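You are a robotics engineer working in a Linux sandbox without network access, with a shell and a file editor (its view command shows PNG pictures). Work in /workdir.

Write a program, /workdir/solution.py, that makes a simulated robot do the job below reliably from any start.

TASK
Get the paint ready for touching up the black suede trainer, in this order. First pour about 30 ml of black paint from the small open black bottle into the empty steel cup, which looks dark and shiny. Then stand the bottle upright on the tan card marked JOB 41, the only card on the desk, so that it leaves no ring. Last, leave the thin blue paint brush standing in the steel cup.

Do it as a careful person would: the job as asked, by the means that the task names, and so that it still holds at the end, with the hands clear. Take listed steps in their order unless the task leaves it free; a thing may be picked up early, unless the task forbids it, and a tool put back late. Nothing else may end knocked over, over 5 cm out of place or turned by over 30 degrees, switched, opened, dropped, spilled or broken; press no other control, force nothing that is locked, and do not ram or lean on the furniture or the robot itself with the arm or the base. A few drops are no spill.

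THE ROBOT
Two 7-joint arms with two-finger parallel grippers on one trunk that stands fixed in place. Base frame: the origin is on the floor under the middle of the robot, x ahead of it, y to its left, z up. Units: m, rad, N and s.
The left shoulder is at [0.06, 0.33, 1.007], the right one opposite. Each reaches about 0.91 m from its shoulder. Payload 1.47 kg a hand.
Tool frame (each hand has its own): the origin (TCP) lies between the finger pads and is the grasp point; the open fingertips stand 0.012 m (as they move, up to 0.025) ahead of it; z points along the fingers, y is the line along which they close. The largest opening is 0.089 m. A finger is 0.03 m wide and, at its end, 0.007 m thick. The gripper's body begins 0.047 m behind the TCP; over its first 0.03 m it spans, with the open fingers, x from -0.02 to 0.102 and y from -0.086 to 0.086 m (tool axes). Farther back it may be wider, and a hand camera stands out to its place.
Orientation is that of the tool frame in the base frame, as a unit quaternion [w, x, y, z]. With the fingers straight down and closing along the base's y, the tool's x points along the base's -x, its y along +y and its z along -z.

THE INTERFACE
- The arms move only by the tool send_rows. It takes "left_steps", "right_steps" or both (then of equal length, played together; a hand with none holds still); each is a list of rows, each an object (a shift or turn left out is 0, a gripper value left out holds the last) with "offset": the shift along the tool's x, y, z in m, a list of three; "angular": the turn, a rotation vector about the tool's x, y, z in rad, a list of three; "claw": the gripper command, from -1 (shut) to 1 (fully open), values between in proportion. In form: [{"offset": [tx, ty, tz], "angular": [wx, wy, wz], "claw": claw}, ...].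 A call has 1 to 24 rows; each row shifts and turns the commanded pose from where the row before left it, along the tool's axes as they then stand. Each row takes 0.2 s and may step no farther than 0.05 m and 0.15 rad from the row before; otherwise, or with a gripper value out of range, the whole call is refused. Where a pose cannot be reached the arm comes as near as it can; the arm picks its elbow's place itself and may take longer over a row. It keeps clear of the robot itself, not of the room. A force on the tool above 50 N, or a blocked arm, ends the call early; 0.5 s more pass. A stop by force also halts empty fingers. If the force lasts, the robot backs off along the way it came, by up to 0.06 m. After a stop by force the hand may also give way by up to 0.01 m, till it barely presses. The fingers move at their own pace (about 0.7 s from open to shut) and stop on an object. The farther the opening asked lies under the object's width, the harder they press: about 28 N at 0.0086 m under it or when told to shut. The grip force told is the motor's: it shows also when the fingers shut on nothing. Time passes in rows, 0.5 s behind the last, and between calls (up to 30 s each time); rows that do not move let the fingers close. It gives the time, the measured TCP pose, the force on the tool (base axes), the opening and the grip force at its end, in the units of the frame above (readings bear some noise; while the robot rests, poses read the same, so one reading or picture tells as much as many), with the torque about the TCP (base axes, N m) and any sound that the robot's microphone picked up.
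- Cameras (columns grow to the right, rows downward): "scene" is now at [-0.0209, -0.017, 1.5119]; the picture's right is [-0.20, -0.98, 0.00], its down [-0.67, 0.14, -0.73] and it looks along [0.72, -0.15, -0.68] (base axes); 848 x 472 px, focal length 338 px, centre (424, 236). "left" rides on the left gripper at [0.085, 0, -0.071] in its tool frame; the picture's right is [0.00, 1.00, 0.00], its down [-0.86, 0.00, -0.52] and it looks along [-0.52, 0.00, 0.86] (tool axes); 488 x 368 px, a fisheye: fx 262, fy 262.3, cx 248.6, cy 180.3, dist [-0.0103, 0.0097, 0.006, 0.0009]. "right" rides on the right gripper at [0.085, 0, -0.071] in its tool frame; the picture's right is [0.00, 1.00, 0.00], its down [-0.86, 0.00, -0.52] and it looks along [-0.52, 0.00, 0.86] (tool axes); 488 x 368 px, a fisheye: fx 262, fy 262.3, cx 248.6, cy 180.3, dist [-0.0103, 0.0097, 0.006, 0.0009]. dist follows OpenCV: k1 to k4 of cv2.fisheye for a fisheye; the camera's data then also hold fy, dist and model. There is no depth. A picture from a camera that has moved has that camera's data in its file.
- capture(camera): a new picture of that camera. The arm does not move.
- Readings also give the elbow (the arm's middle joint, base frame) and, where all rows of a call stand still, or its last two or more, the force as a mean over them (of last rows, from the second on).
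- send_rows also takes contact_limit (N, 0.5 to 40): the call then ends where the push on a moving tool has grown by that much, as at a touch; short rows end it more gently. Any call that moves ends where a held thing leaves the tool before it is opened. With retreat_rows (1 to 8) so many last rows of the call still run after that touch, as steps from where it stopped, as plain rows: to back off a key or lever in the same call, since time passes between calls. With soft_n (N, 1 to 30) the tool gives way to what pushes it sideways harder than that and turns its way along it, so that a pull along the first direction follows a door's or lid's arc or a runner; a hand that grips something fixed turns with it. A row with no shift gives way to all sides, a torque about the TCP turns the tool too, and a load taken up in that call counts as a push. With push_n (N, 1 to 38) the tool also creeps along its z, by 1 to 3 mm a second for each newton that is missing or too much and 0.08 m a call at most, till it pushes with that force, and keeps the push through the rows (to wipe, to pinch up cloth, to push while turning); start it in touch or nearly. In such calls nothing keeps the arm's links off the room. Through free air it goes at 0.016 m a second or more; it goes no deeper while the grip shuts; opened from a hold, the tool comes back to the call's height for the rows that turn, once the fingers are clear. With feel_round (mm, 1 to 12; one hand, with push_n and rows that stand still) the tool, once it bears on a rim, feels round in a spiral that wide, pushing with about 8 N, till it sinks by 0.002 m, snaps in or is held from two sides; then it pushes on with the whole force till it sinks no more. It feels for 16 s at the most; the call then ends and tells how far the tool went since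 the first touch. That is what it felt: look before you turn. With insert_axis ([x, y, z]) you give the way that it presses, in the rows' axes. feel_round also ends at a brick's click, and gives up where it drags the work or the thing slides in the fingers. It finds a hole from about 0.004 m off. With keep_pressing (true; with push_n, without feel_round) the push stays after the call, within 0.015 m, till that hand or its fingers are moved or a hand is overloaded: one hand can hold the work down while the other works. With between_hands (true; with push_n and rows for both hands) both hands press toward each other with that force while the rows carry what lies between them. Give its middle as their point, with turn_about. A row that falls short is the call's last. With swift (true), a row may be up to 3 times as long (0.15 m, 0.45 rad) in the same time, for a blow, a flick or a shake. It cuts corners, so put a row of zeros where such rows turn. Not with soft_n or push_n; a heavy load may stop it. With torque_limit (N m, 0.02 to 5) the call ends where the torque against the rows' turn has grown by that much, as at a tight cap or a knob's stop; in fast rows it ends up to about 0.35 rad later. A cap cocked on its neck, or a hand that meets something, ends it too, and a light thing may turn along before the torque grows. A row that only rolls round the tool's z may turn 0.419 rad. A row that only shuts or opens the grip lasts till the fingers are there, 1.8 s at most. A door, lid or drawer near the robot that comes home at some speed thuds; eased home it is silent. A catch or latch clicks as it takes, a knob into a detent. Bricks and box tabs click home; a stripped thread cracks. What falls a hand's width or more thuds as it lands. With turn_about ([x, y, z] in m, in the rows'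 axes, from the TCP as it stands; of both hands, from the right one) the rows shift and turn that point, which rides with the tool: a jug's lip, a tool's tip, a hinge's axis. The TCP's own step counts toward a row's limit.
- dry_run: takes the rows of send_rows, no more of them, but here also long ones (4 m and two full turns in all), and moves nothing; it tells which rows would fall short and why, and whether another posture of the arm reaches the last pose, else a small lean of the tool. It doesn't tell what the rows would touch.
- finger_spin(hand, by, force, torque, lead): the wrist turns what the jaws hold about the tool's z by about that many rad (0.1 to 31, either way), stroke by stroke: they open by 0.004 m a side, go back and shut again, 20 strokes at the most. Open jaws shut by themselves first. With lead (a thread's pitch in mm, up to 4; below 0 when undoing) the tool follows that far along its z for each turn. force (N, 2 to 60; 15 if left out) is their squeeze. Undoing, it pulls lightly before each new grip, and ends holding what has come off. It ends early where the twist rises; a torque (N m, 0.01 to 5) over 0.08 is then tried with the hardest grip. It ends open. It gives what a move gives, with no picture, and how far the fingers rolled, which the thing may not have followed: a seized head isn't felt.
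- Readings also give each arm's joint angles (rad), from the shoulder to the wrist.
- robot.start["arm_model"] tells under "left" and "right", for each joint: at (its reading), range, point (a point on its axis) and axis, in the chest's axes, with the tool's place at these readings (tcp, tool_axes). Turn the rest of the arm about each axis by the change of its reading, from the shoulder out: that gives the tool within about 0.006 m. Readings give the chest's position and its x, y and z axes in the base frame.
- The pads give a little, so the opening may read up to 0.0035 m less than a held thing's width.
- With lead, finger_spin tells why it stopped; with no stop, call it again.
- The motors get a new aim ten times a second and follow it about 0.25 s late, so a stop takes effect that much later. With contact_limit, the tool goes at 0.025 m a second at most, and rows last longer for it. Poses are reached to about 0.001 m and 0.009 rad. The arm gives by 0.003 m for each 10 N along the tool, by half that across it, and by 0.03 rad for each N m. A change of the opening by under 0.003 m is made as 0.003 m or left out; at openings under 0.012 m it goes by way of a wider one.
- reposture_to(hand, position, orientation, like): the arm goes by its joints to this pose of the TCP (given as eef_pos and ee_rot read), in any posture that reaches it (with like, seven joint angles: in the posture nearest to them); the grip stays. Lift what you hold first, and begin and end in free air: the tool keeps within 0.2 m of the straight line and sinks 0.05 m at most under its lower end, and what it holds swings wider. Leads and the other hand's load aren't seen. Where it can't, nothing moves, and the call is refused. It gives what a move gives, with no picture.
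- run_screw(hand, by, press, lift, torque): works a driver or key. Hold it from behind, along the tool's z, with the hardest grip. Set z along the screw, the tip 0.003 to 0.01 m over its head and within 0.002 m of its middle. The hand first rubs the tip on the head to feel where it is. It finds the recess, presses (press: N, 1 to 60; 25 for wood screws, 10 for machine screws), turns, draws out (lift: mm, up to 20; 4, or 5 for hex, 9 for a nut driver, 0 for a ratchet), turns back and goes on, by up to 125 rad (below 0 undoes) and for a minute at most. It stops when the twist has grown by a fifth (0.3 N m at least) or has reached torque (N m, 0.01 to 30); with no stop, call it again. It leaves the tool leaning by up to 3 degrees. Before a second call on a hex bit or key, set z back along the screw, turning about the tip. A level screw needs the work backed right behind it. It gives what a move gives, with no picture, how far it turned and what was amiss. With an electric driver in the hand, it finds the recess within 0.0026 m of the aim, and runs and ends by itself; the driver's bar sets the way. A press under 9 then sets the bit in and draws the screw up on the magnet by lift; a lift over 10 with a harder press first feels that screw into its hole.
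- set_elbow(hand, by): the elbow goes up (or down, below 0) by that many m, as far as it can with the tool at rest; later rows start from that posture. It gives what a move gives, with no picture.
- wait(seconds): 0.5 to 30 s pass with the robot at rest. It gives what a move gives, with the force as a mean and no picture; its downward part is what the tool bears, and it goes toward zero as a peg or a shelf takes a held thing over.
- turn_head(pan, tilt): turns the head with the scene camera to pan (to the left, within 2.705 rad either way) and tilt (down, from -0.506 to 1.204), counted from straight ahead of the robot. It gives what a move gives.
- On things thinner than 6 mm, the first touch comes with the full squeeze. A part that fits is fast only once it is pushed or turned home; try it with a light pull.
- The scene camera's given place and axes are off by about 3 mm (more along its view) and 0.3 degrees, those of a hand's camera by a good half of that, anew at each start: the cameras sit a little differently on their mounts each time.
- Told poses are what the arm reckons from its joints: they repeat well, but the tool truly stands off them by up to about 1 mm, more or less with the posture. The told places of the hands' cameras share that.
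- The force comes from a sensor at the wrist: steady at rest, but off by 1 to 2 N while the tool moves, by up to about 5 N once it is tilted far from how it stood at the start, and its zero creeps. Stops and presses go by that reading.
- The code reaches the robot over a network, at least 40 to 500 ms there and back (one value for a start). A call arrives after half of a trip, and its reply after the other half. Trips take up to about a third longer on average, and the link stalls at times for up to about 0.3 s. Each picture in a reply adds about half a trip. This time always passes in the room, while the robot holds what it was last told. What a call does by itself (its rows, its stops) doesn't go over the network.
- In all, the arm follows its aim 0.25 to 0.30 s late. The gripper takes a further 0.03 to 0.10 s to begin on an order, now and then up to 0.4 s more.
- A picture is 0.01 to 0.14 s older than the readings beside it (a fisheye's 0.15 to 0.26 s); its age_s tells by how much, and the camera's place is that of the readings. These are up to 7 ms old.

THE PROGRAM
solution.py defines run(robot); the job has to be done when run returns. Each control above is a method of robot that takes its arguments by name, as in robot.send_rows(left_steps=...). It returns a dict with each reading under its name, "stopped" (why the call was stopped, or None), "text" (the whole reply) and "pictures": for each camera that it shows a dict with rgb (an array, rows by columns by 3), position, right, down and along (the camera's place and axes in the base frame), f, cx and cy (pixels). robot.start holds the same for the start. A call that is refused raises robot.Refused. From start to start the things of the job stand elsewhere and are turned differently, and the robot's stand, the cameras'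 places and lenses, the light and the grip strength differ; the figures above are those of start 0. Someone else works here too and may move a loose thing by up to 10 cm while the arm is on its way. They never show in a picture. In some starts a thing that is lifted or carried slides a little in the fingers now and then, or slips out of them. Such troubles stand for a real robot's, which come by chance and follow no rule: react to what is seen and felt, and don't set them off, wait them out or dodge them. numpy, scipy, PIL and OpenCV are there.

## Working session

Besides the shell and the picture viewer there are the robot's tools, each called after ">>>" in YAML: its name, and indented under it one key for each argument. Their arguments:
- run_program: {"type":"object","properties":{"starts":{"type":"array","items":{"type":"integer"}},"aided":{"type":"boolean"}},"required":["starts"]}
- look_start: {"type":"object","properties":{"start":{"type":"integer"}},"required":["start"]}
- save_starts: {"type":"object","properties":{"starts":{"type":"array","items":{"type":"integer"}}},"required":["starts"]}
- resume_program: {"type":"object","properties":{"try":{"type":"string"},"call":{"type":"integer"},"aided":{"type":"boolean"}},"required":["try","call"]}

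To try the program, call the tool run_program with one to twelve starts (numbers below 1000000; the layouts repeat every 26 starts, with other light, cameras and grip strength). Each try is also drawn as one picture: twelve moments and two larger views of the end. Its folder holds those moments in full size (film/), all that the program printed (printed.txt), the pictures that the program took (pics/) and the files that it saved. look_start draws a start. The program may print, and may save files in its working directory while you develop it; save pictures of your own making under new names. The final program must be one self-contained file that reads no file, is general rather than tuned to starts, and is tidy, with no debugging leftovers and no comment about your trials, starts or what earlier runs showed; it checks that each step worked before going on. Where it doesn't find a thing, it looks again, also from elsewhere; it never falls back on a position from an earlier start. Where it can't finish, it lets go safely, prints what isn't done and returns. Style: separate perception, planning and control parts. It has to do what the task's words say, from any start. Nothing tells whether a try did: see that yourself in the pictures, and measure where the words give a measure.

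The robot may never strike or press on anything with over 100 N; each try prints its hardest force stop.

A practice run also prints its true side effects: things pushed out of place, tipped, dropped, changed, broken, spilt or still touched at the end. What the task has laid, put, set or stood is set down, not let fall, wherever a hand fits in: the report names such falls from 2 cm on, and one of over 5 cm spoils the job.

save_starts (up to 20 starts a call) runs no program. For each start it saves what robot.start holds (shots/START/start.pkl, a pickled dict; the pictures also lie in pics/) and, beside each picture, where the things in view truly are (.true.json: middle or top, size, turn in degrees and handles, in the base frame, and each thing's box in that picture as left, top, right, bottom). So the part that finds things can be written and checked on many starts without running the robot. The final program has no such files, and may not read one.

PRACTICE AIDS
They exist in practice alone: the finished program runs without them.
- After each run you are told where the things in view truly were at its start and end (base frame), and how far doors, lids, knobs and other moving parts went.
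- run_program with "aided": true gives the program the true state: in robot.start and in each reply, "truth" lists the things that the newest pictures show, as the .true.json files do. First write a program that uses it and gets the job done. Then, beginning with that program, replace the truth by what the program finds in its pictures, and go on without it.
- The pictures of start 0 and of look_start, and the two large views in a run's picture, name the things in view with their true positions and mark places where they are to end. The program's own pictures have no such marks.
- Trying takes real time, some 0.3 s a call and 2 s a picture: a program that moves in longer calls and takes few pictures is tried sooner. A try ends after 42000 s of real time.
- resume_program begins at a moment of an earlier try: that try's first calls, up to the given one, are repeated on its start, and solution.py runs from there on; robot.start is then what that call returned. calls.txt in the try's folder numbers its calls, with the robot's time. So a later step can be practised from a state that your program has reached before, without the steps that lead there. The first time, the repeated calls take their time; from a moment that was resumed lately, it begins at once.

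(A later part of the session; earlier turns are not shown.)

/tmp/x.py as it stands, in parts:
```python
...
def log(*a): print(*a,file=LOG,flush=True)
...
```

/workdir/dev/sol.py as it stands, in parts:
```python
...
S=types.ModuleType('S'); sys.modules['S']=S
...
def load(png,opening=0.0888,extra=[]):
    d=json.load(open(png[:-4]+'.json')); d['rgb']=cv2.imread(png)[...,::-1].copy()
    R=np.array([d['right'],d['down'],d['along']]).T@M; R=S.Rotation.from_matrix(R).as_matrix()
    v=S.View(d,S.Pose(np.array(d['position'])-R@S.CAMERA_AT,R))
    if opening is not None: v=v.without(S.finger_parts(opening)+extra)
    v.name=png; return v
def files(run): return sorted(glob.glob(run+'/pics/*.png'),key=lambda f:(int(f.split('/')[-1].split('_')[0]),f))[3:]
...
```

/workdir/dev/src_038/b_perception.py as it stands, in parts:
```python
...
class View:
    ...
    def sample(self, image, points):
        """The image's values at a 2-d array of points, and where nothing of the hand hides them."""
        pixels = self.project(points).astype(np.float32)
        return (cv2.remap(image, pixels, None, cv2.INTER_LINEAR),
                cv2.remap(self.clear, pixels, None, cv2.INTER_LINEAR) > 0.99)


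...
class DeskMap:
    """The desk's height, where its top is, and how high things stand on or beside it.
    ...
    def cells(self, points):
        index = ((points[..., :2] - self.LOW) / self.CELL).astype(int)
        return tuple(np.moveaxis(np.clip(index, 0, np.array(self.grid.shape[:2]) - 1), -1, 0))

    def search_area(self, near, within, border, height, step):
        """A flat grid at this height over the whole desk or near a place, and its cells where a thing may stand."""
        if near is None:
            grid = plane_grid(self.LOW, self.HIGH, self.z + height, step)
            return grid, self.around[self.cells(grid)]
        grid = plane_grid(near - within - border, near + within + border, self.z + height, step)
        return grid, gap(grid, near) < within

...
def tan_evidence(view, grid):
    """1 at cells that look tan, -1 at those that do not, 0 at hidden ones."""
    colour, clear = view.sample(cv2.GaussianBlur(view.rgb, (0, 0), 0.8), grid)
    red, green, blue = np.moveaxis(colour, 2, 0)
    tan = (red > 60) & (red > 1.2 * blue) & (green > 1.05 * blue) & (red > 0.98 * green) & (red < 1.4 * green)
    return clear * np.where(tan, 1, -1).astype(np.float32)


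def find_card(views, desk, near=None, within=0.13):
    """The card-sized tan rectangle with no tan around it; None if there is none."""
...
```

```bash
cd /workdir; python3 - <<'P'
from PIL import Image, ImageDraw
L=[('325','056_left'),('325','060_left'),('325','063_left'),('327','095_right'),('327','098_right'),('327','102_right'),('329','095_right'),('329','099_right'),('329','102_right')]
W=Image.new('RGB',(488*3,368*3))
for i,(s,n) in enumerate(L):
    im=Image.open(f'runs/038_start{s}/pics/{n}.png').convert('RGB'); im=im.point(lambda v:int(255*(v/255)**0.7))
    ImageDraw.Draw(im).text((5,5),f'{s} {n}',fill=(255,255,0)); W.paste(im,(488*(i%3),368*(i//3)))
W.save('dev/o.png')
P
sed -n 1,140p src/c_planning.py
```

```text
# ======================================================================================
# Planning
# ======================================================================================

LOOK_HEIGHT, OVER_CUP, CARRY_HEIGHT, TRANSIT_HEIGHT = 0.13, 0.16, 0.20, 0.28
BOTTLE_OPENING, BRUSH_OPENING = 0.070, 0.022
POUR_TILTS = np.radians(np.arange(20, 111, 5.0))
SLANT_COSTS = {np.pi: 0.0, np.radians(45): 2.5, np.radians(28): 4.0}
EASY_SWING = np.radians(55)
SWING_COSTS = {EASY_SWING: 0.0, np.radians(30): 0.5, np.radians(80): 0.4}


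class Chain:
    """An arm's joints; the elbow works between stretched and folded up to the shoulder's base.

    The methods take batches of postures or poses."""
    FLIPPING = np.isin(np.arange(7), (1, 5))
    FOLDED = 3.03

    def __init__(self, model, chest):
        self.at = np.array(model["at"])
        self.low, self.high = np.array(model["range"]).T
        self.points = np.array(model["point"]) + chest
        self.axes = unit(model["axis"])
        tool_axes = Rotation.from_matrix(np.transpose(model["tool_axes"])).as_matrix()
        self.tool = Pose(np.array(model["tcp"]) + chest, tool_axes)
        self.shoulder = self.points[0]
        bends = np.linspace(self.low[3], 1.2, 50)[:, None] * np.eye(7)[3]
        stretched = bends[np.linalg.norm(self.forward(bends)[2][:, 4] - self.shoulder, axis=1).argmax(), 3]
        self.low[3], self.high[3] = stretched, self.FOLDED

    def forward(self, q):
        """The tool's place and axes, and a point and the axis of each joint."""
        R, shift = np.tile(np.eye(3), (len(q), 1, 1)), np.zeros((len(q), 3))
        points, axes = np.zeros((2, len(q), 7, 3))
        for j, (point, axis) in enumerate(zip(self.points, self.axes)):
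            points[:, j], axes[:, j] = R @ point + shift, R @ axis
            R = R @ turn((q[:, j, None] - self.at[j]) * axis)
            shift = points[:, j] - R @ point
        return R @ self.tool.p + shift, R @ self.tool.R, points, axes

    def _off_swing(self, points, swing):
        """The normal of the plane in which the elbow lies when it has swung that far outward from straight up."""
        line = unit(points[:, 4] - self.shoulder)
        outward = np.sign(self.shoulder[1]) * unit(np.cross(UP, line))
        return np.cos(swing) * outward - np.sin(swing) * unit(UP - line * line[:, 2:])

    def approach(self, p, R, q, rounds, swing=None, low=None):
        """Least joint motion toward the poses, as the arm itself goes, or with the elbow at this swing.

        Gives the joints, the miss and the joints' points."""
        for _ in range(rounds):
            at, axes_now, points, axes = self.forward(q)
            error = np.hstack([p - at, 0.3 * Rotation.from_matrix(R @ axes_now.swapaxes(1, 2)).as_rotvec()])
            moves = np.concatenate([np.cross(axes, at[:, None] - points), 0.3 * axes], 2)
            if swing is not None:
                upper, normal = points[:, 3] - self.shoulder, self._off_swing(points, swing)
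                error = np.column_stack([error, -np.sum(upper * normal, 1)])
                moves = np.dstack([moves, np.sum(axes * np.cross(upper, normal)[:, None], 2) * (np.arange(7) < 3)])
            square = moves.swapaxes(1, 2) @ moves + 4e-4 * np.eye(error.shape[1])
            step = (moves @ np.linalg.solve(square, error[..., None]))[..., 0]
            step /= np.maximum(1, np.abs(step).max(1, keepdims=True) / 0.3)
            q = np.clip(q + step, (self.low if low is None else low) + 0.05, self.high - 0.05)
        return q, np.linalg.norm(error[:, :6], axis=1), points

    def easy_posture(self, p, R, swing=EASY_SWING):
        """Joints with the elbow out to the side, and with neither the shoulder nor the wrist flipped."""
        q = np.tile([-1.0, 1.1, 1.2, 1.8, -1.5, 1.1, 1.0], (len(p), 1))
        q[:, 0] += np.arctan2(*(p - self.shoulder).T[1::-1]) * self.axes[0, 2]
        return self.approach(p, R, q, 30, swing, np.where(self.FLIPPING, 0.0, self.low))[0]

    def swung(self, joints, swing):
        """The joints after the elbow has gone to this swing, on the side where it is, with the tool at rest."""
        p, R, points, _ = self.forward(joints[None])
        side = np.sign(np.sum((points[:, 3] - self.shoulder) * self._off_swing(points, 0.0)))
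        return self.approach(p, R, joints[None], 20, side * swing)[0][0]

    def elbow(self, joints):
        return self.forward(joints[None])[2][0, 3]

    def facing(self, point):
        return heading_of(point - self.shoulder)


def hand_spheres(opening):
    """Spheres (x, y, z, radius in tool axes) that fill the hand."""
    half, tip, span = opening / 2, fingertip_reach(opening), knuckle_span(opening)
    spheres = [(0.092, 0, -0.083, 0.025), (0.06, 0, -0.108, 0.018), (-0.04, 0, -0.1, 0.025), (0, 0, -0.19, 0.045)]
    spheres += product((-0.008, 0.013), (-0.033, 0, 0.033), (-0.067, -0.1, -0.14), [0.022])
    for side in (-1, 1):
        spheres += product((-0.01, 0, 0.01), [side * (half + 0.004)], tip - np.array([0.005, 0.018, 0.032]), [0.005])
        spheres += [(0, side * (half + 0.012), -0.024, 0.014), (0, side * (span - 0.012), -0.052, 0.013)]
    return np.array(spheres, float)


def bottle_spheres(bottle):
    """Spheres that fill the bottle; the pose is that of its foot."""
    rings = [*product((0.004, 0.026, BOTTLE_SHOULDER), [BOTTLE_RADIUS]), (BOTTLE_HEIGHT - 0.004, LIP_RADIUS)]
    centres = bottle.world(np.vstack([(radius - 0.004) * circle(12) + height * UP for height, radius in rings]))
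    return np.column_stack([centres, np.full(len(centres), 0.004)])


def brush_spheres(brush):
    centres = brush.at(np.linspace(0, BRUSH_LENGTH, 16)[:, None])
    return np.column_stack([centres, np.full(len(centres), BRUSH_RADIUS)])


class Room:
    """Distances to what stands on the desk and to the things tracked as cylinders."""
    LOWEST = 0.03

    def __init__(self, desk):
        self.desk = desk
        self.standing = {}
        self.distances = None

    def _flatten(self, cells):
        if self.desk.height[cells].any():
            self.desk.height[cells], self.distances = 0, None

    def track(self, name, foot, radius, height):
        """Take a loose thing out of the map and follow it as a cylinder."""
        self.standing[name] = (foot, radius, height)
        self._flatten(gap(self.desk.grid, foot) < radius + 0.02)

    def bare(self, card, brush):
        """Nothing stands where the card and the brush's handle lie open to view."""
        self._flatten(card.margin(self.desk.grid) > -0.012)
        self._flatten(gap(self.desk.grid, brush.at(BRUSH_GRIP)) < 0.025)

    def distance(self, points, ignoring):
        desk = self.desk
        if self.distances is None:
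            heights = np.arange(desk.LAYERS) * desk.CELL
            solid = (desk.height[..., None] >= heights) & (desk.height[..., None] >= self.LOWEST)
            self.distances = (ndimage.distance_transform_edt(~solid) * desk.CELL).astype(np.float32)
        above = points[..., 2] - desk.z
        layers = np.clip(np.rint(above / desk.CELL), 0, desk.LAYERS - 1).astype(int)
        nearest = self.distances[(*desk.cells(points), layers)] + np.maximum(above - desk.LAYERS * desk.CELL, 0)
        for name, (foot, radius, height) in self.standing.items():
```

View /workdir/dev/o.png

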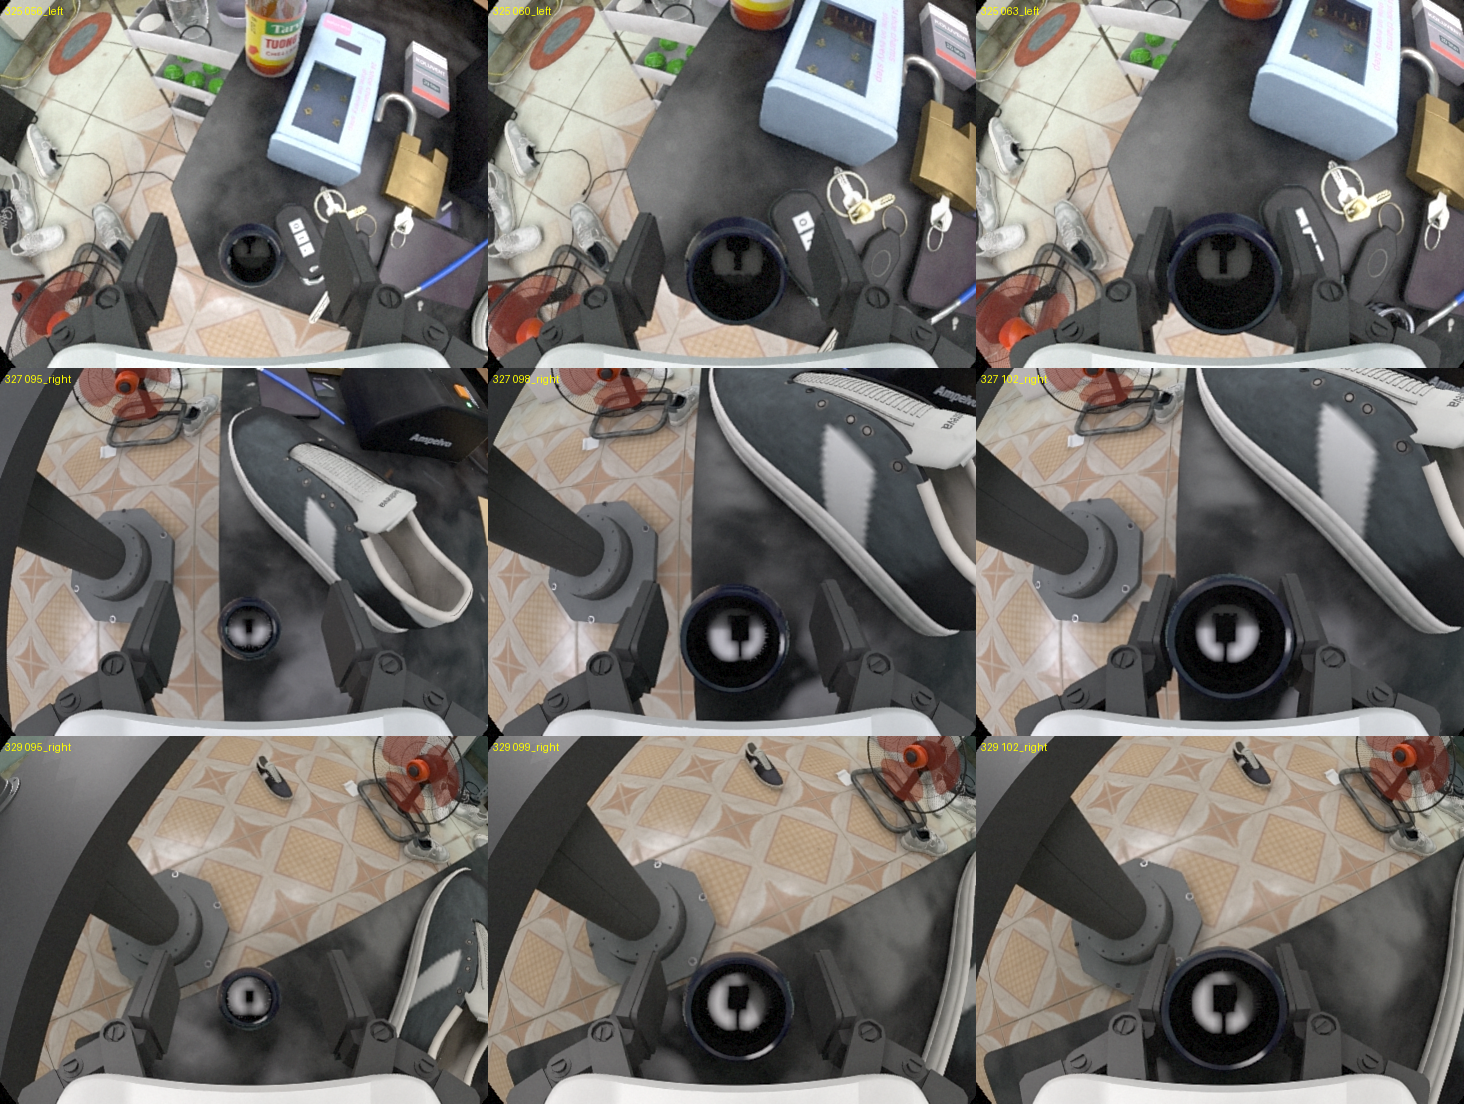

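```bash
cd /workdir; sed -n 133,175p runs/038_start327/calls.txt | tr '\n' ';'; python3 - <<'P'
from PIL import Image, ImageDraw
import json
L=[('327',n) for n in ('167_right','170_right','174_right','178_right','185_right','222_right')]
W=Image.new('RGB',(488*3,368*2))
for i,(s,n) in enumerate(L):
    im=Image.open(f'runs/038_start{s}/pics/{n}.png').convert('RGB'); im=im.point(lambda v:int(255*(v/255)**0.7))
    print(n,json.load(open(f'runs/038_start{s}/pics/{n}.json'))['position'])
    ImageDraw.Draw(im).text((5,5),f'{s} {n}',fill=(255,255,0)); W.paste(im,(488*(i%3),368*(i//3)))
W.save('dev/o.png')
P
grep -l "left the tool" runs/*/log.txt | head -30
```

```text
133 247.7 s send_rows;134 276.4 s send_rows;135 277.7 s set_elbow;136 277.9 s dry_run;137 281.1 s send_rows;138 283.8 s send_rows;139 284.0 s capture;140 286.1 s send_rows;141 289.9 s send_rows;142 290.1 s capture;143 292.0 s send_rows;144 293.9 s send_rows;145 294.1 s capture;146 298.9 s send_rows;147 300.4 s dry_run;148 303.6 s send_rows;149 303.7 s capture;150 305.9 s set_elbow;151 306.1 s dry_run;152 308.0 s send_rows;153 310.7 s send_rows;154 312.9 s wait;155 313.1 s capture;156 315.9 s send_rows;157 320.1 s set_elbow;158 320.3 s dry_run;159 321.9 s send_rows;160 323.4 s wait;161 323.5 s dry_run;162 325.1 s send_rows;163 325.3 s dry_run;164 329.0 s send_rows;165 329.2 s dry_run;166 332.0 s send_rows;167 332.9 s send_rows;168 335.2 s reposture_to;169 335.4 s capture;170 337.6 s send_rows;171 337.8 s capture;172 340.2 s send_rows;173 340.4 s capture;174 342.6 s send_rows;175 342.8 s capture;167_right [0.5127, -0.2276, 0.9405]
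170_right [0.5118, -0.227, 0.8587]
174_right [0.5133, -0.2284, 0.8481]
178_right [0.5597, -0.396, 1.0098]
185_right [0.6032, -0.3721, 0.9073]
222_right [0.3607, -0.1409, 1.1987]
runs/016_start11/log.txt
runs/020_start61/log.txt
runs/020_start70/log.txt
runs/022_start64/log.txt
runs/022_start70/log.txt
runs/022_start77/log.txt
runs/027_start104/log.txt
runs/027_start106/log.txt
runs/027_start117/log.txt
runs/027_start127/log.txt
runs/029_start210/log.txt
runs/029_start222/log.txt
runs/030_start225/log.txt
runs/031_start222/log.txt
runs/031_start61/log.txt
runs/035_start212/log.txt
runs/035_start220/log.txt
```

View /workdir/dev/o.png

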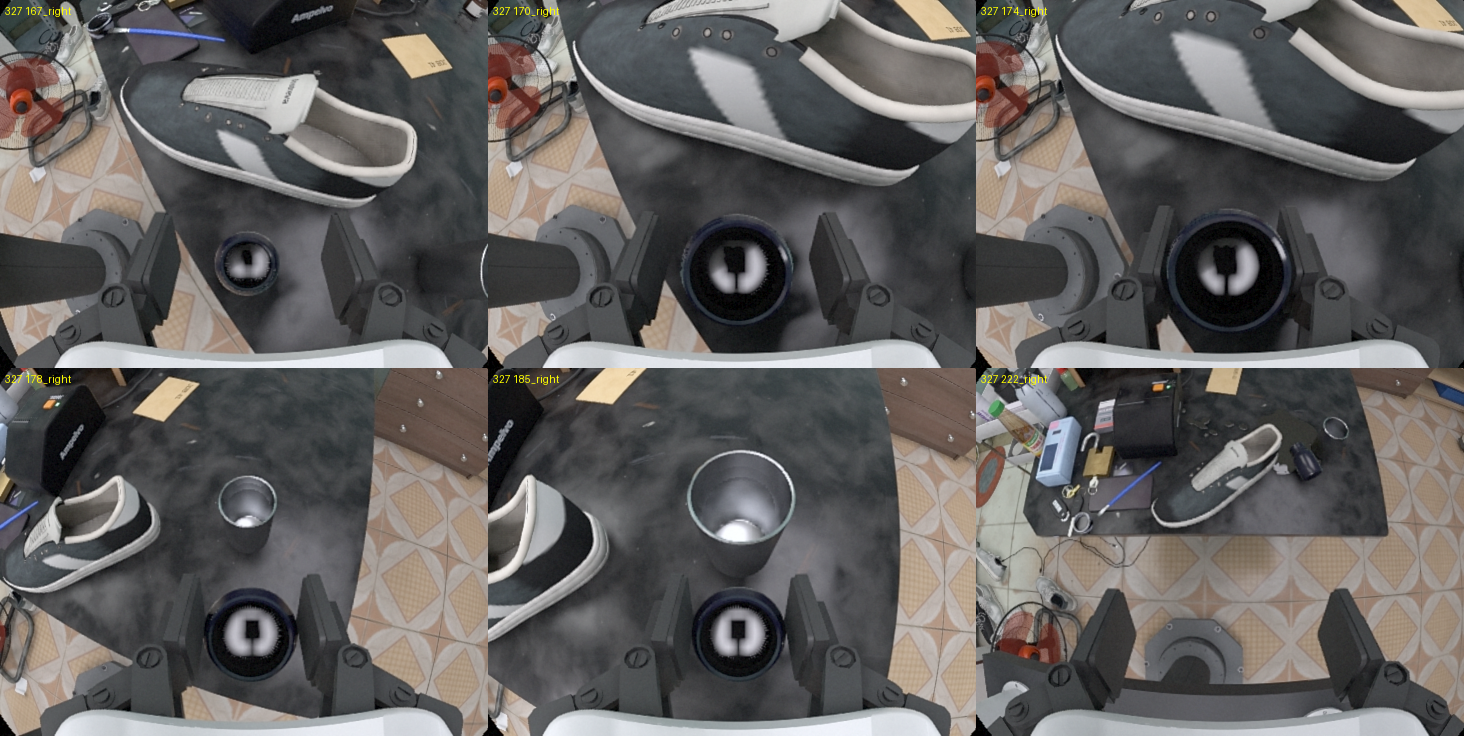

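```bash
cd /workdir; for f in $(grep -l "left the tool" runs/*/log.txt); do echo "== $f"; grep -n "left the tool" -B3 -A3 $f | grep -v TEXT | sed 's/ q\[[^]]*\]//' | cut -c1-190 | grep -E "left the tool|TROUBLE|wait" | head -6; done
```

```text
== runs/016_start11/log.txt
307:483.6 l send_rows p[0.5791 0.0933 0.7543] w0.0000 F[0.2, 0.2, -0.2] stopped in row 6 (left hand): the held thing left the tool; the commanded pose is now the measured one
== runs/020_start61/log.txt
110:157.9 r send_rows p[ 0.4862 -0.1957  0.812 ] w0.0000 F[4.1, 3.7, 0.5] stopped in row 8 (right hand): the held thing left the tool; the commanded pose is now the measured one
== runs/020_start70/log.txt
110:189.9 r send_rows p[ 0.4898 -0.2327  0.8464] w0.0000 F[0.5, -0.9, 0.7] stopped in row 12 (right hand): the held thing left the tool; the commanded pose is now the measured one
== runs/022_start64/log.txt
58:117.8 l send_rows p[0.5631 0.3953 0.7989] w0.0331 F[0.4, 0.2, -1.0] stopped in row 7 (left hand): the held thing left the tool; the commanded pose is now the measured one
77-119.5 l wait p[0.5632 0.3952 0.7986] w0.0331 F[0.34, 0.38, -0.85] 
78:TROUBLE the left hand was stopped: stopped in row 7 (left hand): the held thing left the tool; the commanded pose is now the measured one ['pour', 'hold_bottle', 'pick_bottle', 'grip_bott
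100:139.5 l send_rows p[ 0.5046 -0.1271  0.9137] w0.0000 F[0.0, 0.3, 0.4] stopped in row 12 (left hand): the held thing left the tool; the commanded pose is now the measured one thud
== runs/022_start70/log.txt
57:121.0 l send_rows p[0.5023 0.2762 0.8212] w0.0082 F[0.0, 0.0, -0.1] stopped in row 9 (left hand): the held thing left the tool; the commanded pose is now the measured one
== runs/022_start77/log.txt
113:173.1 r send_rows p[ 0.4919 -0.2659  0.8123] w0.0000 F[-1.3, -0.4, 0.9] stopped in row 8 (right hand): the held thing left the tool; the commanded pose is now the measured one
== runs/027_start104/log.txt
192:291.9 r send_rows p[ 0.4931 -0.33    0.816 ] w0.0000 F[0.0, 0.5, -0.2] stopped in row 10 (right hand): the held thing left the tool; the commanded pose is now the measured one
== runs/027_start106/log.txt
218:317.6 l send_rows p[0.6871 0.2186 0.7388] w0.0000 F[-0.31, 0.57, 2.4] stopped in row 1 (left hand): the held thing left the tool; the commanded pose is now the measured one
== runs/027_start117/log.txt
240:408.1 l send_rows p[0.7608 0.2233 0.7384] w0.0000 F[-0.6, 0.24, 1.69] stopped in row 1 (left hand): the held thing left the tool; the commanded pose is now the measured one
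== runs/027_start127/log.txt
286:399.0 l send_rows p[0.6852 0.1542 0.7386] w0.0000 F[-0.25, 0.57, 2.34] stopped in row 1 (left hand): the held thing left the tool; the commanded pose is now the measured one
== runs/029_start210/log.txt
111:167.6 r send_rows p[ 0.3169 -0.0546  0.8741] w0.0000 F[0.2, 0.4, -1.1] stopped in row 17 (right hand): the held thing left the tool; the commanded pose is now the measured one
== runs/029_start222/log.txt
57:95.7 l send_rows p[0.5973 0.3961 0.8017] w0.0000 F[-0.8, 0.4, 1.4] stopped in row 8 (left hand): the held thing left the tool; the commanded pose is now the measured one
== runs/030_start225/log.txt
57:101.5 l send_rows p[0.8652 0.3148 0.8358] w0.0000 F[-0.1, -0.2, -0.5] stopped in row 11 (left hand): the held thing left the tool; the commanded pose is now the measured one
== runs/031_start222/log.txt
111:172.0 r send_rows p[ 0.4848 -0.2444  0.7905] w0.0340 F[-0.8, -0.9, 0.0] stopped in row 8 (right hand): the held thing left the tool; the commanded pose is now the measured one
== runs/031_start61/log.txt
111:165.8 r send_rows p[ 0.4866 -0.2208  0.7966] w0.0331 F[-0.8, -2.5, -3.5] stopped in row 8 (right hand): the held thing left the tool; the commanded pose is now the measured one
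== runs/035_start212/log.txt
57:124.0 l send_rows p[0.5982 0.343  0.8632] w0.0048 F[0.0, -0.1, 0.0] stopped in row 15 (left hand): the held thing left the tool; the commanded pose is now the measured one thud
== runs/035_start220/log.txt
448:566.0 r send_rows p[ 0.6244 -0.4305  0.833 ] w0.0000 F[0.1, -0.1, -0.2] stopped in row 10 (right hand): the held thing left the tool; the commanded pose is now the measured one
```

```bash
cd /workdir; cat > dev/slips.py <<'P'
import glob,re,pickle,json,numpy as np,os
for f in sorted(glob.glob('/workdir/runs/*/log.txt')):
    d=os.path.dirname(f); L=open(f).read().split('\n')
    if not os.path.exists(d+'/meta.pkl'): continue
    ev=[l for l in L if 'left the tool' in l and 'TEXT' not in l and 'TROUBLE' not in l]
    if not ev: continue
    M=pickle.load(open(d+'/meta.pkl','rb'))
    for l in ev:
        t=float(l.split()[0]); p=np.array(re.search(r'p\[([^\]]*)\]',l).group(1).split(),float); w=float(re.search(r' w(\S+)',l).group(1))
        def bot(m): return next((x for x in m['truth'] if x['name']=='black paint bottle'),None)
        b=[m for m in M if m['t']<t and bot(m)]; a=[m for m in M if m['t']>t and bot(m)]
        if not b: continue
        m=b[-1]; pj=glob.glob(d+'/pics/*_'+m['hand']+'.json')
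        pj=sorted(x for x in pj if 'true' not in x)
        js=[json.load(open(x)) for x in pj]
        c=np.array(bot(m)['centre'])
        j=min(js,key=lambda j:np.linalg.norm(np.array(j['position'])-c-[0,0,0.11]))
        r=np.array(j['right']); h=np.array([-r[1],r[0]]); h/=np.linalg.norm(h)
        if a:
            e=bot(a[0]); dd=(np.array(e['centre'])-c)[:2]
            s=f"fwd {dd@h*1000:6.1f} side {dd@r[:2]*1000:6.1f} z {e['centre'][2]:.3f} tilt {e.get('tilt')}"
        else: s='unseen after'
        print(d[14:],l.split()[1],m['who'],f'dt {t-m["t"]:.1f} z {p[2]:.3f} w {w:.3f}',s)
P
timeout 100 python3 dev/slips.py
```

```text
016_start11 l pick_brush dt 11.3 z 0.754 w 0.000 fwd    0.0 side    0.0 z 0.739 tilt 0
020_start61 r grip_bottle dt 5.6 z 0.812 w 0.000 fwd    0.4 side    2.0 z 0.737 tilt 0
020_start70 r grip_bottle dt 7.6 z 0.846 w 0.000 fwd    5.4 side    0.4 z 0.737 tilt 0
022_start64 l grip_bottle dt 6.3 z 0.799 w 0.033 fwd  158.6 side  703.7 z 0.069 tilt 91
022_start64 l grip_bottle dt 28.0 z 0.914 w 0.000 fwd  158.6 side  703.7 z 0.069 tilt 91
022_start70 l grip_bottle dt 6.8 z 0.821 w 0.008 fwd   31.6 side  -53.4 z 0.724 tilt 90
022_start77 r grip_bottle dt 6.1 z 0.812 w 0.000 fwd    1.0 side    2.0 z 0.737 tilt 0
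027_start104 r grip_bottle dt 3.7 z 0.816 w 0.000 fwd    9.6 side    2.5 z 0.737 tilt 0
027_start106 l pick_brush dt 9.1 z 0.739 w 0.000 fwd    0.0 side    0.0 z 0.739 tilt 0
027_start117 l pick_brush dt 10.8 z 0.738 w 0.000 fwd    0.0 side    0.0 z 0.739 tilt 0
027_start127 l pick_brush dt 8.4 z 0.739 w 0.000 fwd    0.0 side    0.0 z 0.739 tilt 0
029_start210 r grip_bottle dt 4.3 z 0.874 w 0.000 fwd   -5.2 side   17.9 z 0.737 tilt 0
029_start222 l grip_bottle dt 2.2 z 0.802 w 0.000 fwd   -9.8 side   -5.4 z 0.737 tilt 0
031_start222 r grip_bottle dt 2.2 z 0.790 w 0.034 fwd   -0.8 side    0.6 z 0.737 tilt 0
031_start61 r grip_bottle dt 2.2 z 0.797 w 0.033 fwd   13.0 side   -0.1 z 0.737 tilt 0
035_start212 l grip_bottle dt 4.3 z 0.863 w 0.005 fwd   14.2 side   58.3 z 0.724 tilt 90
035_start220 r look_around_load dt 12.9 z 0.833 w 0.000 unseen after
```

```bash
cd /workdir; grep -n "^def \|^class " src/b_perception.py; sed -n '/^class Card/,/^class Brush/p' src/b_perception.py; cat dev/sol.py
```

```text
5:def box_points(xs, ys, zs):
9:def finger_parts(opening):
21:def bottle_outline(foot):
27:class View:
86:def plane_grid(low, high, z, step):
93:def halved(view):
97:def stereo_points(view, partners):
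139:def point_cloud(views):
160:def sum_around(cells, size):
164:class DeskMap:
217:class Ring:
228:def bright_line(at, width):
233:def navy_lip(at, width):
241:def dark_hole(at, width):
253:def ring_scores(view, ring, grid, step):
271:def search_ring(views, ring, desk, near=None, within=0.13):
286:def best_circle(votes, shifts, changes):
298:def fit_ring(view, ring, centre):
312:def find_ring(view, ring, desk, near, within=0.13):
325:def refit_bottle(view, held, lever=0.065, least=0.65):
352:def mouth_shift(one, other):
357:def paint_in_cup(view, cup):
379:class Card:
393:def tan_evidence(view, grid):
401:def find_card(views, desk, near=None, within=0.13):
422:def card_has_moved(view, card):
433:class Brush:
445:def blue_mask(view):
450:def blue_strokes(view):
458:def brushes_in(view, z):
478:def find_brush(views, z):
484:def refit_brush(view, brush):
496:def pinched_brush(view):
516:def brush_stands_in(view, cup):
class Card:
    centre: np.ndarray
    heading: float

    def margin(self, points):
        """How far points lie inside the card's nearest edge."""
        sides = level(np.array([self.heading, self.heading + np.pi / 2]))
        return np.min(CARD_SIZE / 2 - np.abs((points - self.centre) @ sides.T), -1)

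    def leeway(self):
        """How far along the card the bottle may stand from its middle."""
        return (CARD_SIZE[0] / 2 - BOTTLE_RADIUS - 0.012) * level(self.heading)


def tan_evidence(view, grid):
    """1 at cells that look tan, -1 at those that do not, 0 at hidden ones."""
    colour, clear = view.sample(cv2.GaussianBlur(view.rgb, (0, 0), 0.8), grid)
    red, green, blue = np.moveaxis(colour, 2, 0)
    tan = (red > 60) & (red > 1.2 * blue) & (green > 1.05 * blue) & (red > 0.98 * green) & (red < 1.4 * green)
    return clear * np.where(tan, 1, -1).astype(np.float32)


def find_card(views, desk, near=None, within=0.13):
    """The card-sized tan rectangle with no tan around it; None if there is none."""
    step, border = 0.002, 0.012
    grid, allowed = desk.search_area(near, within, 0.08, CARD_THICKNESS, step)
    seen = np.array([tan_evidence(view, grid) for view in views])
    evidence = seen.sum(0) / np.maximum(np.abs(seen).sum(0), 1)
    offsets = plane_grid([-0.09] * 2, [0.091] * 2, 0.0, step)
    best = (-np.inf,)
    for heading in np.radians(np.arange(0, 180, 3.0)):
        margin = Card(np.zeros(3), heading).margin(offsets)
        inside, outside = margin >= 0, (margin < 0) & (margin > -border)
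        pattern = (inside / inside.sum() - outside / outside.sum()).astype(np.float32)
        score = cv2.filter2D(evidence, -1, pattern, borderType=cv2.BORDER_CONSTANT) * allowed
        if score.max() > best[0]:
            best = score.max(), Card(grid[np.unravel_index(score.argmax(), score.shape)], heading)
    margin = best[1].margin(grid)
    inside, outside = evidence[margin > 0.003], evidence[(margin < -0.005) & (margin > -0.02)]
    shown = np.mean(inside != 0) > 0.2 and np.mean(outside != 0) > 0.2
    return best[1] if shown and np.mean(inside[inside != 0]) > 0.45 and np.mean(outside[outside != 0]) < -0.5 else None


def card_has_moved(view, card):
    """Whether what little shows of the desk around the hand speaks against the card lying there."""
    grid = plane_grid(card.centre - 0.09, card.centre + 0.09, card.centre[2], 0.002)
    evidence, margin = tan_evidence(view, grid), card.margin(grid)
    inside, outside = evidence[margin > 0.004], evidence[margin < -0.008]
    return inside.sum() < -20 or np.sum(outside > 0) > 60


# ---- The brush ----

@dataclass
class Brush:
import glob,json,cv2,numpy as np,sys,types
S=types.ModuleType('S'); sys.modules['S']=S
for f in sorted(glob.glob('/workdir/src/*.py')): exec(compile(open(f).read(),f,'exec'),S.__dict__)
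M=np.array([[0,1,0],[-0.8562,0,-0.5165],[-0.5165,0,0.8562]])
def load(png,opening=0.0888,extra=[]):
    d=json.load(open(png[:-4]+'.json')); d['rgb']=cv2.imread(png)[...,::-1].copy()
    R=np.array([d['right'],d['down'],d['along']]).T@M; R=S.Rotation.from_matrix(R).as_matrix()
    v=S.View(d,S.Pose(np.array(d['position'])-R@S.CAMERA_AT,R))
    if opening is not None: v=v.without(S.finger_parts(opening)+extra)
    v.name=png; return v
def files(run): return sorted(glob.glob(run+'/pics/*.png'),key=lambda f:(int(f.split('/')[-1].split('_')[0]),f))[3:]
def views(run,**k): return [load(f,**k) for f in files(run)]
np.set_printoptions(precision=4,suppress=True,linewidth=200)
import pickle
def run_views(run,who=None,tag=None,fingers=True):
    "views of a traced run with their notes"
    run=sorted(glob.glob(f'/workdir/runs/{run}*'))[0]; fs=files(run); out=[]
    for m,f in zip(pickle.load(open(run+'/meta.pkl','rb')),fs):
        if (who and m['who'] not in who) or (tag and tag not in m['tag']): continue
        v=load(f,m['width'] if fingers else None); v.m=m; v.truth={t['name']:t for t in m['truth']}; v.held=m['held'] and S.Pose(*m['held']); out.append(v)
    return out
def run_desk(run):
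    D=S.DeskMap.__new__(S.DeskMap); D.__dict__=pickle.load(open(sorted(glob.glob(f'/workdir/runs/{run}*'))[0]+'/desk.pkl','rb')); return D
```

```bash
cd /workdir; python3 - <<'P'
from PIL import Image, ImageDraw
import glob,os
F=sorted(glob.glob('runs/038_start332/pics/*_right.png'))[1:10]
W=Image.new('RGB',(488*3,368*3))
for i,f in enumerate(F):
    im=Image.open(f).convert('RGB')
    ImageDraw.Draw(im).text((5,5),os.path.basename(f),fill=(255,255,0)); W.paste(im,(488*(i%3),368*(i//3)))
W.save('dev/o.png')
P
```

```text
(no output)
```

View /workdir/dev/o.png

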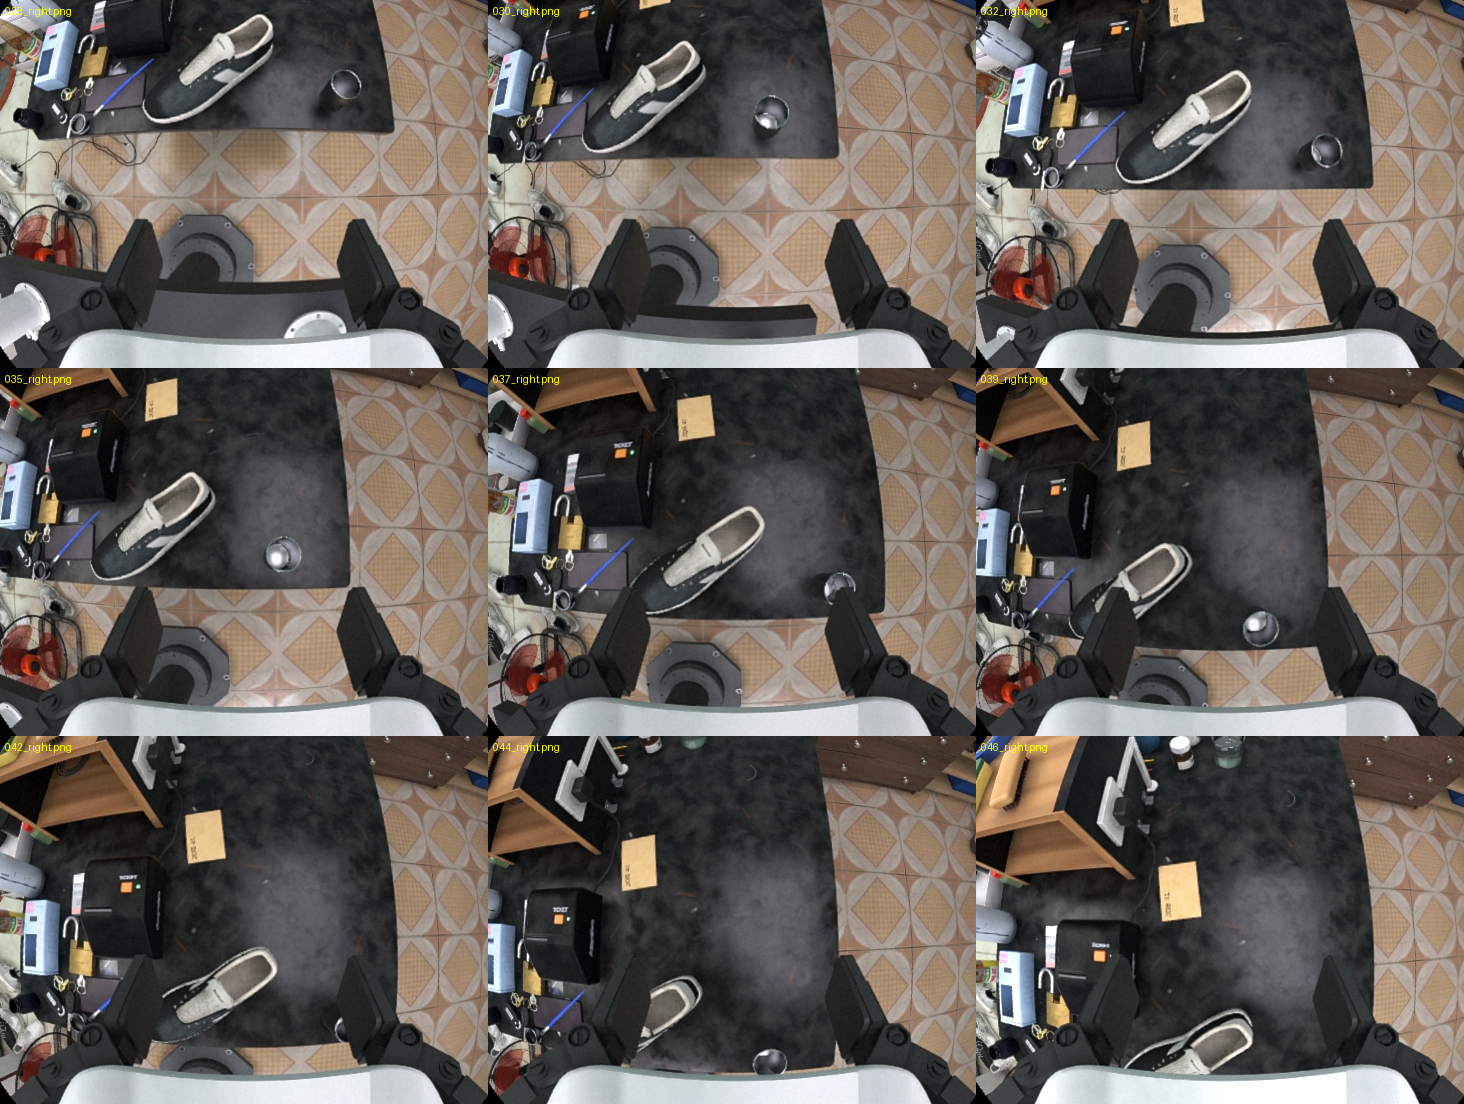

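```bash
cd /workdir; sed -n 27,84p src/b_perception.py; sed -n 164,214p src/b_perception.py; sed -n 325,356p src/b_perception.py
```

```text
class View:
    """One picture of a hand's fisheye camera, with the tool's pose at that moment."""

    def __init__(self, picture, tool):
        self.rgb = np.asarray(picture["rgb"], np.float32)
        self.tool = tool
        self.eye = np.array(picture["position"], float)
        self.axes = np.array([picture[name] for name in ("right", "down", "along")], float)
        self.focal = np.array([picture["f"], picture["fy"]])
        self.centre = np.array([picture["cx"], picture["cy"]])
        self.dist = np.array(picture["dist"], float)
        self.shade = np.log(cv2.GaussianBlur(self.rgb.mean(2), (0, 0), 0.7) + 8)
        _, green, blue = np.moveaxis(cv2.GaussianBlur(self.rgb, (0, 0), 1.2), 2, 0) + 8
        blueness = np.log(blue / green)
        self.tones = np.dstack([self.shade, blueness - np.median(blueness[self.shade <= np.median(self.shade)])])
        down, aside = (np.indices(self.shade.shape) - self.centre[::-1, None, None]) / self.focal[::-1, None, None]
        in_lens, over_housing = np.hypot(down, aside) < 1.07, down < 0.64 - 0.17 * aside ** 2
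        self.clear = np.pad((in_lens & over_housing)[2:-2, 2:-2], 2).astype(np.float32)

    def without(self, parts):
        """The same view with the outlines of these point sets (tool axes) taken as hidden."""
        view = copy(self)
        view.clear = self.clear.copy()
        for part in parts:
            cv2.fillConvexPoly(view.clear, cv2.convexHull(self.project(self.tool.world(part)).astype(np.int32)), 0)
        return view

    def pixel_size(self, point):
        return float(np.linalg.norm(self.eye - point) / self.focal[0])

    def _bend(self, angle):
        return 1 + np.polyval(self.dist[::-1], angle * angle) * angle * angle

    def project(self, points):
        v = (points - self.eye) @ self.axes.T
        off = np.hypot(v[..., 0], v[..., 1]) + 1e-9
        angle = np.arctan2(off, v[..., 2])
        return v[..., :2] * (angle * self._bend(angle) / off)[..., None] * self.focal + self.centre

    def rays(self, pixels):
        x = (pixels - self.centre) / self.focal
        bent = np.linalg.norm(x, axis=-1, keepdims=True) + 1e-9
        angle = bent
        for _ in range(6):
            angle = bent / self._bend(angle)
        return np.concatenate([x * np.sin(angle) / bent, np.cos(angle)], -1) @ self.axes

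    def on_plane(self, pixels, z):
        """Where the rays through these pixels meet the level plane at z."""
        rays = self.rays(pixels)
        return self.eye + rays * (self.eye[2] - z) / np.maximum(-rays[..., 2:], 0.05)

    def sample(self, image, points):
        """The image's values at a 2-d array of points, and where nothing of the hand hides them."""
        pixels = self.project(points).astype(np.float32)
        return (cv2.remap(image, pixels, None, cv2.INTER_LINEAR),
                cv2.remap(self.clear, pixels, None, cv2.INTER_LINEAR) > 0.99)

class DeskMap:
    """The desk's height, where its top is, and how high things stand on or beside it.

    Stray points, and specks that float far from everything else, are false matches and are left out."""
    LOW, HIGH, CELL, LAYERS = np.array([0.05, -0.8]), np.array([1.25, 0.8]), 0.005, 80

    def __init__(self, views):
        cloud = point_cloud(views)
        cloud = cloud[((cloud[:, :2] > self.LOW) & (cloud[:, :2] < self.HIGH - self.CELL)).all(1)]
        if len(cloud) < 5000:
            raise Trouble("the desk was not seen")
        counts, edges = np.histogram(cloud[:, 2], np.arange(0.4, 1.1, 0.004))
        self.z = edges[counts.argmax()] + 0.002
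        for _ in range(3):
            self.z = float(np.median(cloud[np.abs(cloud[:, 2] - self.z) < 0.006, 2]))
        self.grid = plane_grid(self.LOW + self.CELL / 2, self.HIGH, self.z, self.CELL)
        cloud = cloud[cloud[:, 2] > self.z - 0.012]
        layers = np.clip(np.rint((cloud[:, 2] - self.z) / self.CELL), 0, self.LAYERS - 1).astype(int)
        hits = np.zeros(self.grid.shape[:2] + (self.LAYERS,), np.float32)
        np.add.at(hits, (*self.cells(cloud), layers), 1)
        solid = (hits > 0) & (sum_around(hits, 3) >= 8)
        solid &= sum_around(solid, 31) >= 30
        self.seen = solid.any(2)
        top = np.where(self.seen, (self.LAYERS - 1 - solid[..., ::-1].argmax(2)) * self.CELL, 0)
        self.height = ndimage.grey_closing(top, 3)
        self.top = self._outline()
        self.around = ndimage.uniform_filter((self.seen & (self.height < 0.03)).astype(float), 25) > 0.08

    def cells(self, points):
        index = ((points[..., :2] - self.LOW) / self.CELL).astype(int)
        return tuple(np.moveaxis(np.clip(index, 0, np.array(self.grid.shape[:2]) - 1), -1, 0))

    def search_area(self, near, within, border, height, step):
        """A flat grid at this height over the whole desk or near a place, and its cells where a thing may stand."""
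        if near is None:
            grid = plane_grid(self.LOW, self.HIGH, self.z + height, step)
            return grid, self.around[self.cells(grid)]
        grid = plane_grid(near - within - border, near + within + border, self.z + height, step)
        return grid, gap(grid, near) < within

    def _outline(self):
        """The top is the convex stretch around the connected cells at the desk's height, blank patches included."""
        flat = ndimage.binary_fill_holes(self.seen) & (self.height < 0.012)
        labels, _ = ndimage.label(ndimage.binary_opening(flat, iterations=2))
        sizes = np.bincount(labels.ravel())
        sizes[0] = 0
        hull = cv2.convexHull(np.argwhere(labels == sizes.argmax())[:, ::-1].astype(np.int32))
        return cv2.fillConvexPoly(np.zeros(self.seen.shape, np.uint8), hull, 1) > 0


# ---- The cup's rim and the bottle's mouth ----
def refit_bottle(view, held, lever=0.065, least=0.65):
    """The pose of the bottle's foot between the fingers, from where its mouth shows; or None.

    A mouth that has moved across the bottle's axis has swung about a point that lever below it."""
    pinch, spokes = np.array([0.0, 1.0, 0.0]), circle(32)
    stages = [(0.0013, np.arange(-26, 27, 2), (-2, 0, 2), np.arange(-27, 7, 3)),
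              (0.0008, np.linspace(-3, 3, 9), np.linspace(-2, 2, 9), np.linspace(-4, 4, 9)),
              (0.0006, np.linspace(-0.6, 0.6, 7), np.linspace(-0.6, 0.6, 7), np.linspace(-2, 2, 9))]
    for width, *millimetres in stages:
        shifts = np.array(list(product(*millimetres))) / 1000
        axis = held.R[:, 2]
        mouths = held.world(BOTTLE_HEIGHT * UP) + shifts @ np.array([np.cross(pinch, axis), pinch, axis])
        axes = turn(shifts[:, :1] / lever * pinch) @ held.R

        def edge(d):
            return view.tool.world(mouths[:, None] + (MOUTH_RADIUS + d) * spokes @ axes.swapaxes(1, 2))

        def at(d):
            return np.moveaxis(view.sample(view.tones, edge(d))[0], 2, 0)

        shown = view.sample(view.shade, edge(0.0))[1]
        likeness = dark_hole(at, width) + np.tanh((at(width)[1] - at(-width)[1]) / 0.12)
        scores = (likeness * shown).sum(1) / np.maximum(shown.sum(1), 0.5 * len(spokes))
        held = Pose.holding(BOTTLE_HEIGHT * UP, mouths[scores.argmax()], axes[scores.argmax()])
    return held if scores.max() > least else None


def mouth_shift(one, other):
    """How far the bottle's mouth lies apart between two poses of its foot."""
    return float(np.linalg.norm(one.world(BOTTLE_HEIGHT * UP) - other.world(BOTTLE_HEIGHT * UP)))
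```

```bash
cd /workdir/dev; cat > /tmp/c332.py <<'P'
import sys; sys.path.insert(0,'/workdir/dev')
from sol import *
import pickle
V=[load(f) for f in files('/workdir/runs/038_start332')[:18]]
D=S.DeskMap(V); pickle.dump(D.__dict__,open('/tmp/d332.pkl','wb'))
print(D.z, S.find_card(V,D))
grid,allowed=D.search_area(None,0.13,0.08,0.002,0.002)
seen=np.array([S.tan_evidence(v,grid) for v in V]); ev=seen.sum(0)/np.maximum(np.abs(seen).sum(0),1)
c=np.array([0.883,-0.111,0.702]); print('allowed',D.around[D.cells(c)],'top',D.top[D.cells(c)])
for v in V:
    col,cl=v.sample(v.rgb,c[None,None]+np.array([[[0.01,-0.01,0]]]))
    print(v.name[-14:],col[0,0].round(),cl[0,0],S.find_card([v],D,c))
im=np.dstack([(ev+1)*127,allowed*120,cv2.resize(np.clip(D.height*1500,0,255).astype(np.float32),ev.shape[::-1])]).astype(np.uint8)
cv2.imwrite('/workdir/dev/o.png',im[::-1,::-1,::-1])
P
timeout 300 python3 /tmp/c332.py
```

```text
0.6956651819974633 None
allowed True top True
s/004_left.png [0. 0. 0.] False None
s/006_left.png [51. 51. 38.] True None
s/008_left.png [255. 226. 166.] True Card(centre=array([ 0.915 , -0.117 ,  0.6977]), heading=np.float64(1.7278759594743862))
s/011_left.png [247. 212. 154.] True Card(centre=array([ 0.913 , -0.117 ,  0.6977]), heading=np.float64(1.6755160819145565))
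s/013_left.png [253. 218. 157.] True Card(centre=array([ 0.911 , -0.117 ,  0.6977]), heading=np.float64(1.7802358370342162))
s/015_left.png [220. 190. 136.] True Card(centre=array([ 0.903 , -0.113 ,  0.6977]), heading=np.float64(2.0943951023931953))
s/018_left.png [252. 218. 156.] True Card(centre=array([ 0.869 , -0.115 ,  0.6977]), heading=np.float64(1.361356816555577))
s/020_left.png [245. 213. 156.] True Card(centre=array([ 0.867 , -0.117 ,  0.6977]), heading=np.float64(1.4660765716752369))
s/022_left.png [231. 200. 144.] True Card(centre=array([ 0.861 , -0.115 ,  0.6977]), heading=np.float64(1.6755160819145565))
/028_right.png [0. 0. 0.] False None
/030_right.png [0. 0. 0.] False None
/032_right.png [241. 206. 150.] True Card(centre=array([ 0.861 , -0.101 ,  0.6977]), heading=np.float64(1.6755160819145565))
/035_right.png [224. 191. 139.] True Card(centre=array([ 0.883 , -0.113 ,  0.6977]), heading=np.float64(0.10471975511965978))
/037_right.png [217. 183. 134.] True Card(centre=array([ 0.883 , -0.113 ,  0.6977]), heading=np.float64(0.10471975511965978))
/039_right.png [224. 191. 139.] True Card(centre=array([ 0.883 , -0.113 ,  0.6977]), heading=np.float64(0.10471975511965978))
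/042_right.png [230. 197. 144.] True Card(centre=array([ 0.883 , -0.113 ,  0.6977]), heading=np.float64(0.10471975511965978))
/044_right.png [235. 199. 146.] True Card(centre=array([ 0.883 , -0.113 ,  0.6977]), heading=np.float64(0.10471975511965978))
/046_right.png [255. 219. 161.] True Card(centre=array([ 0.883 , -0.113 ,  0.6977]), heading=np.float64(0.10471975511965978))
```

```bash
cd /workdir; python3 - <<'P'
from PIL import Image, ImageDraw
e=Image.open('dev/o.png').convert('RGB')
W=Image.new('RGB',(800+488,736)); W.paste(e,(0,0))
for i,n in enumerate(['008_left','020_left']): W.paste(Image.open(f'runs/038_start332/pics/{n}.png').convert('RGB'),(800,368*i))
W.save('dev/o2.png')
P
```

```text
(no output)
```

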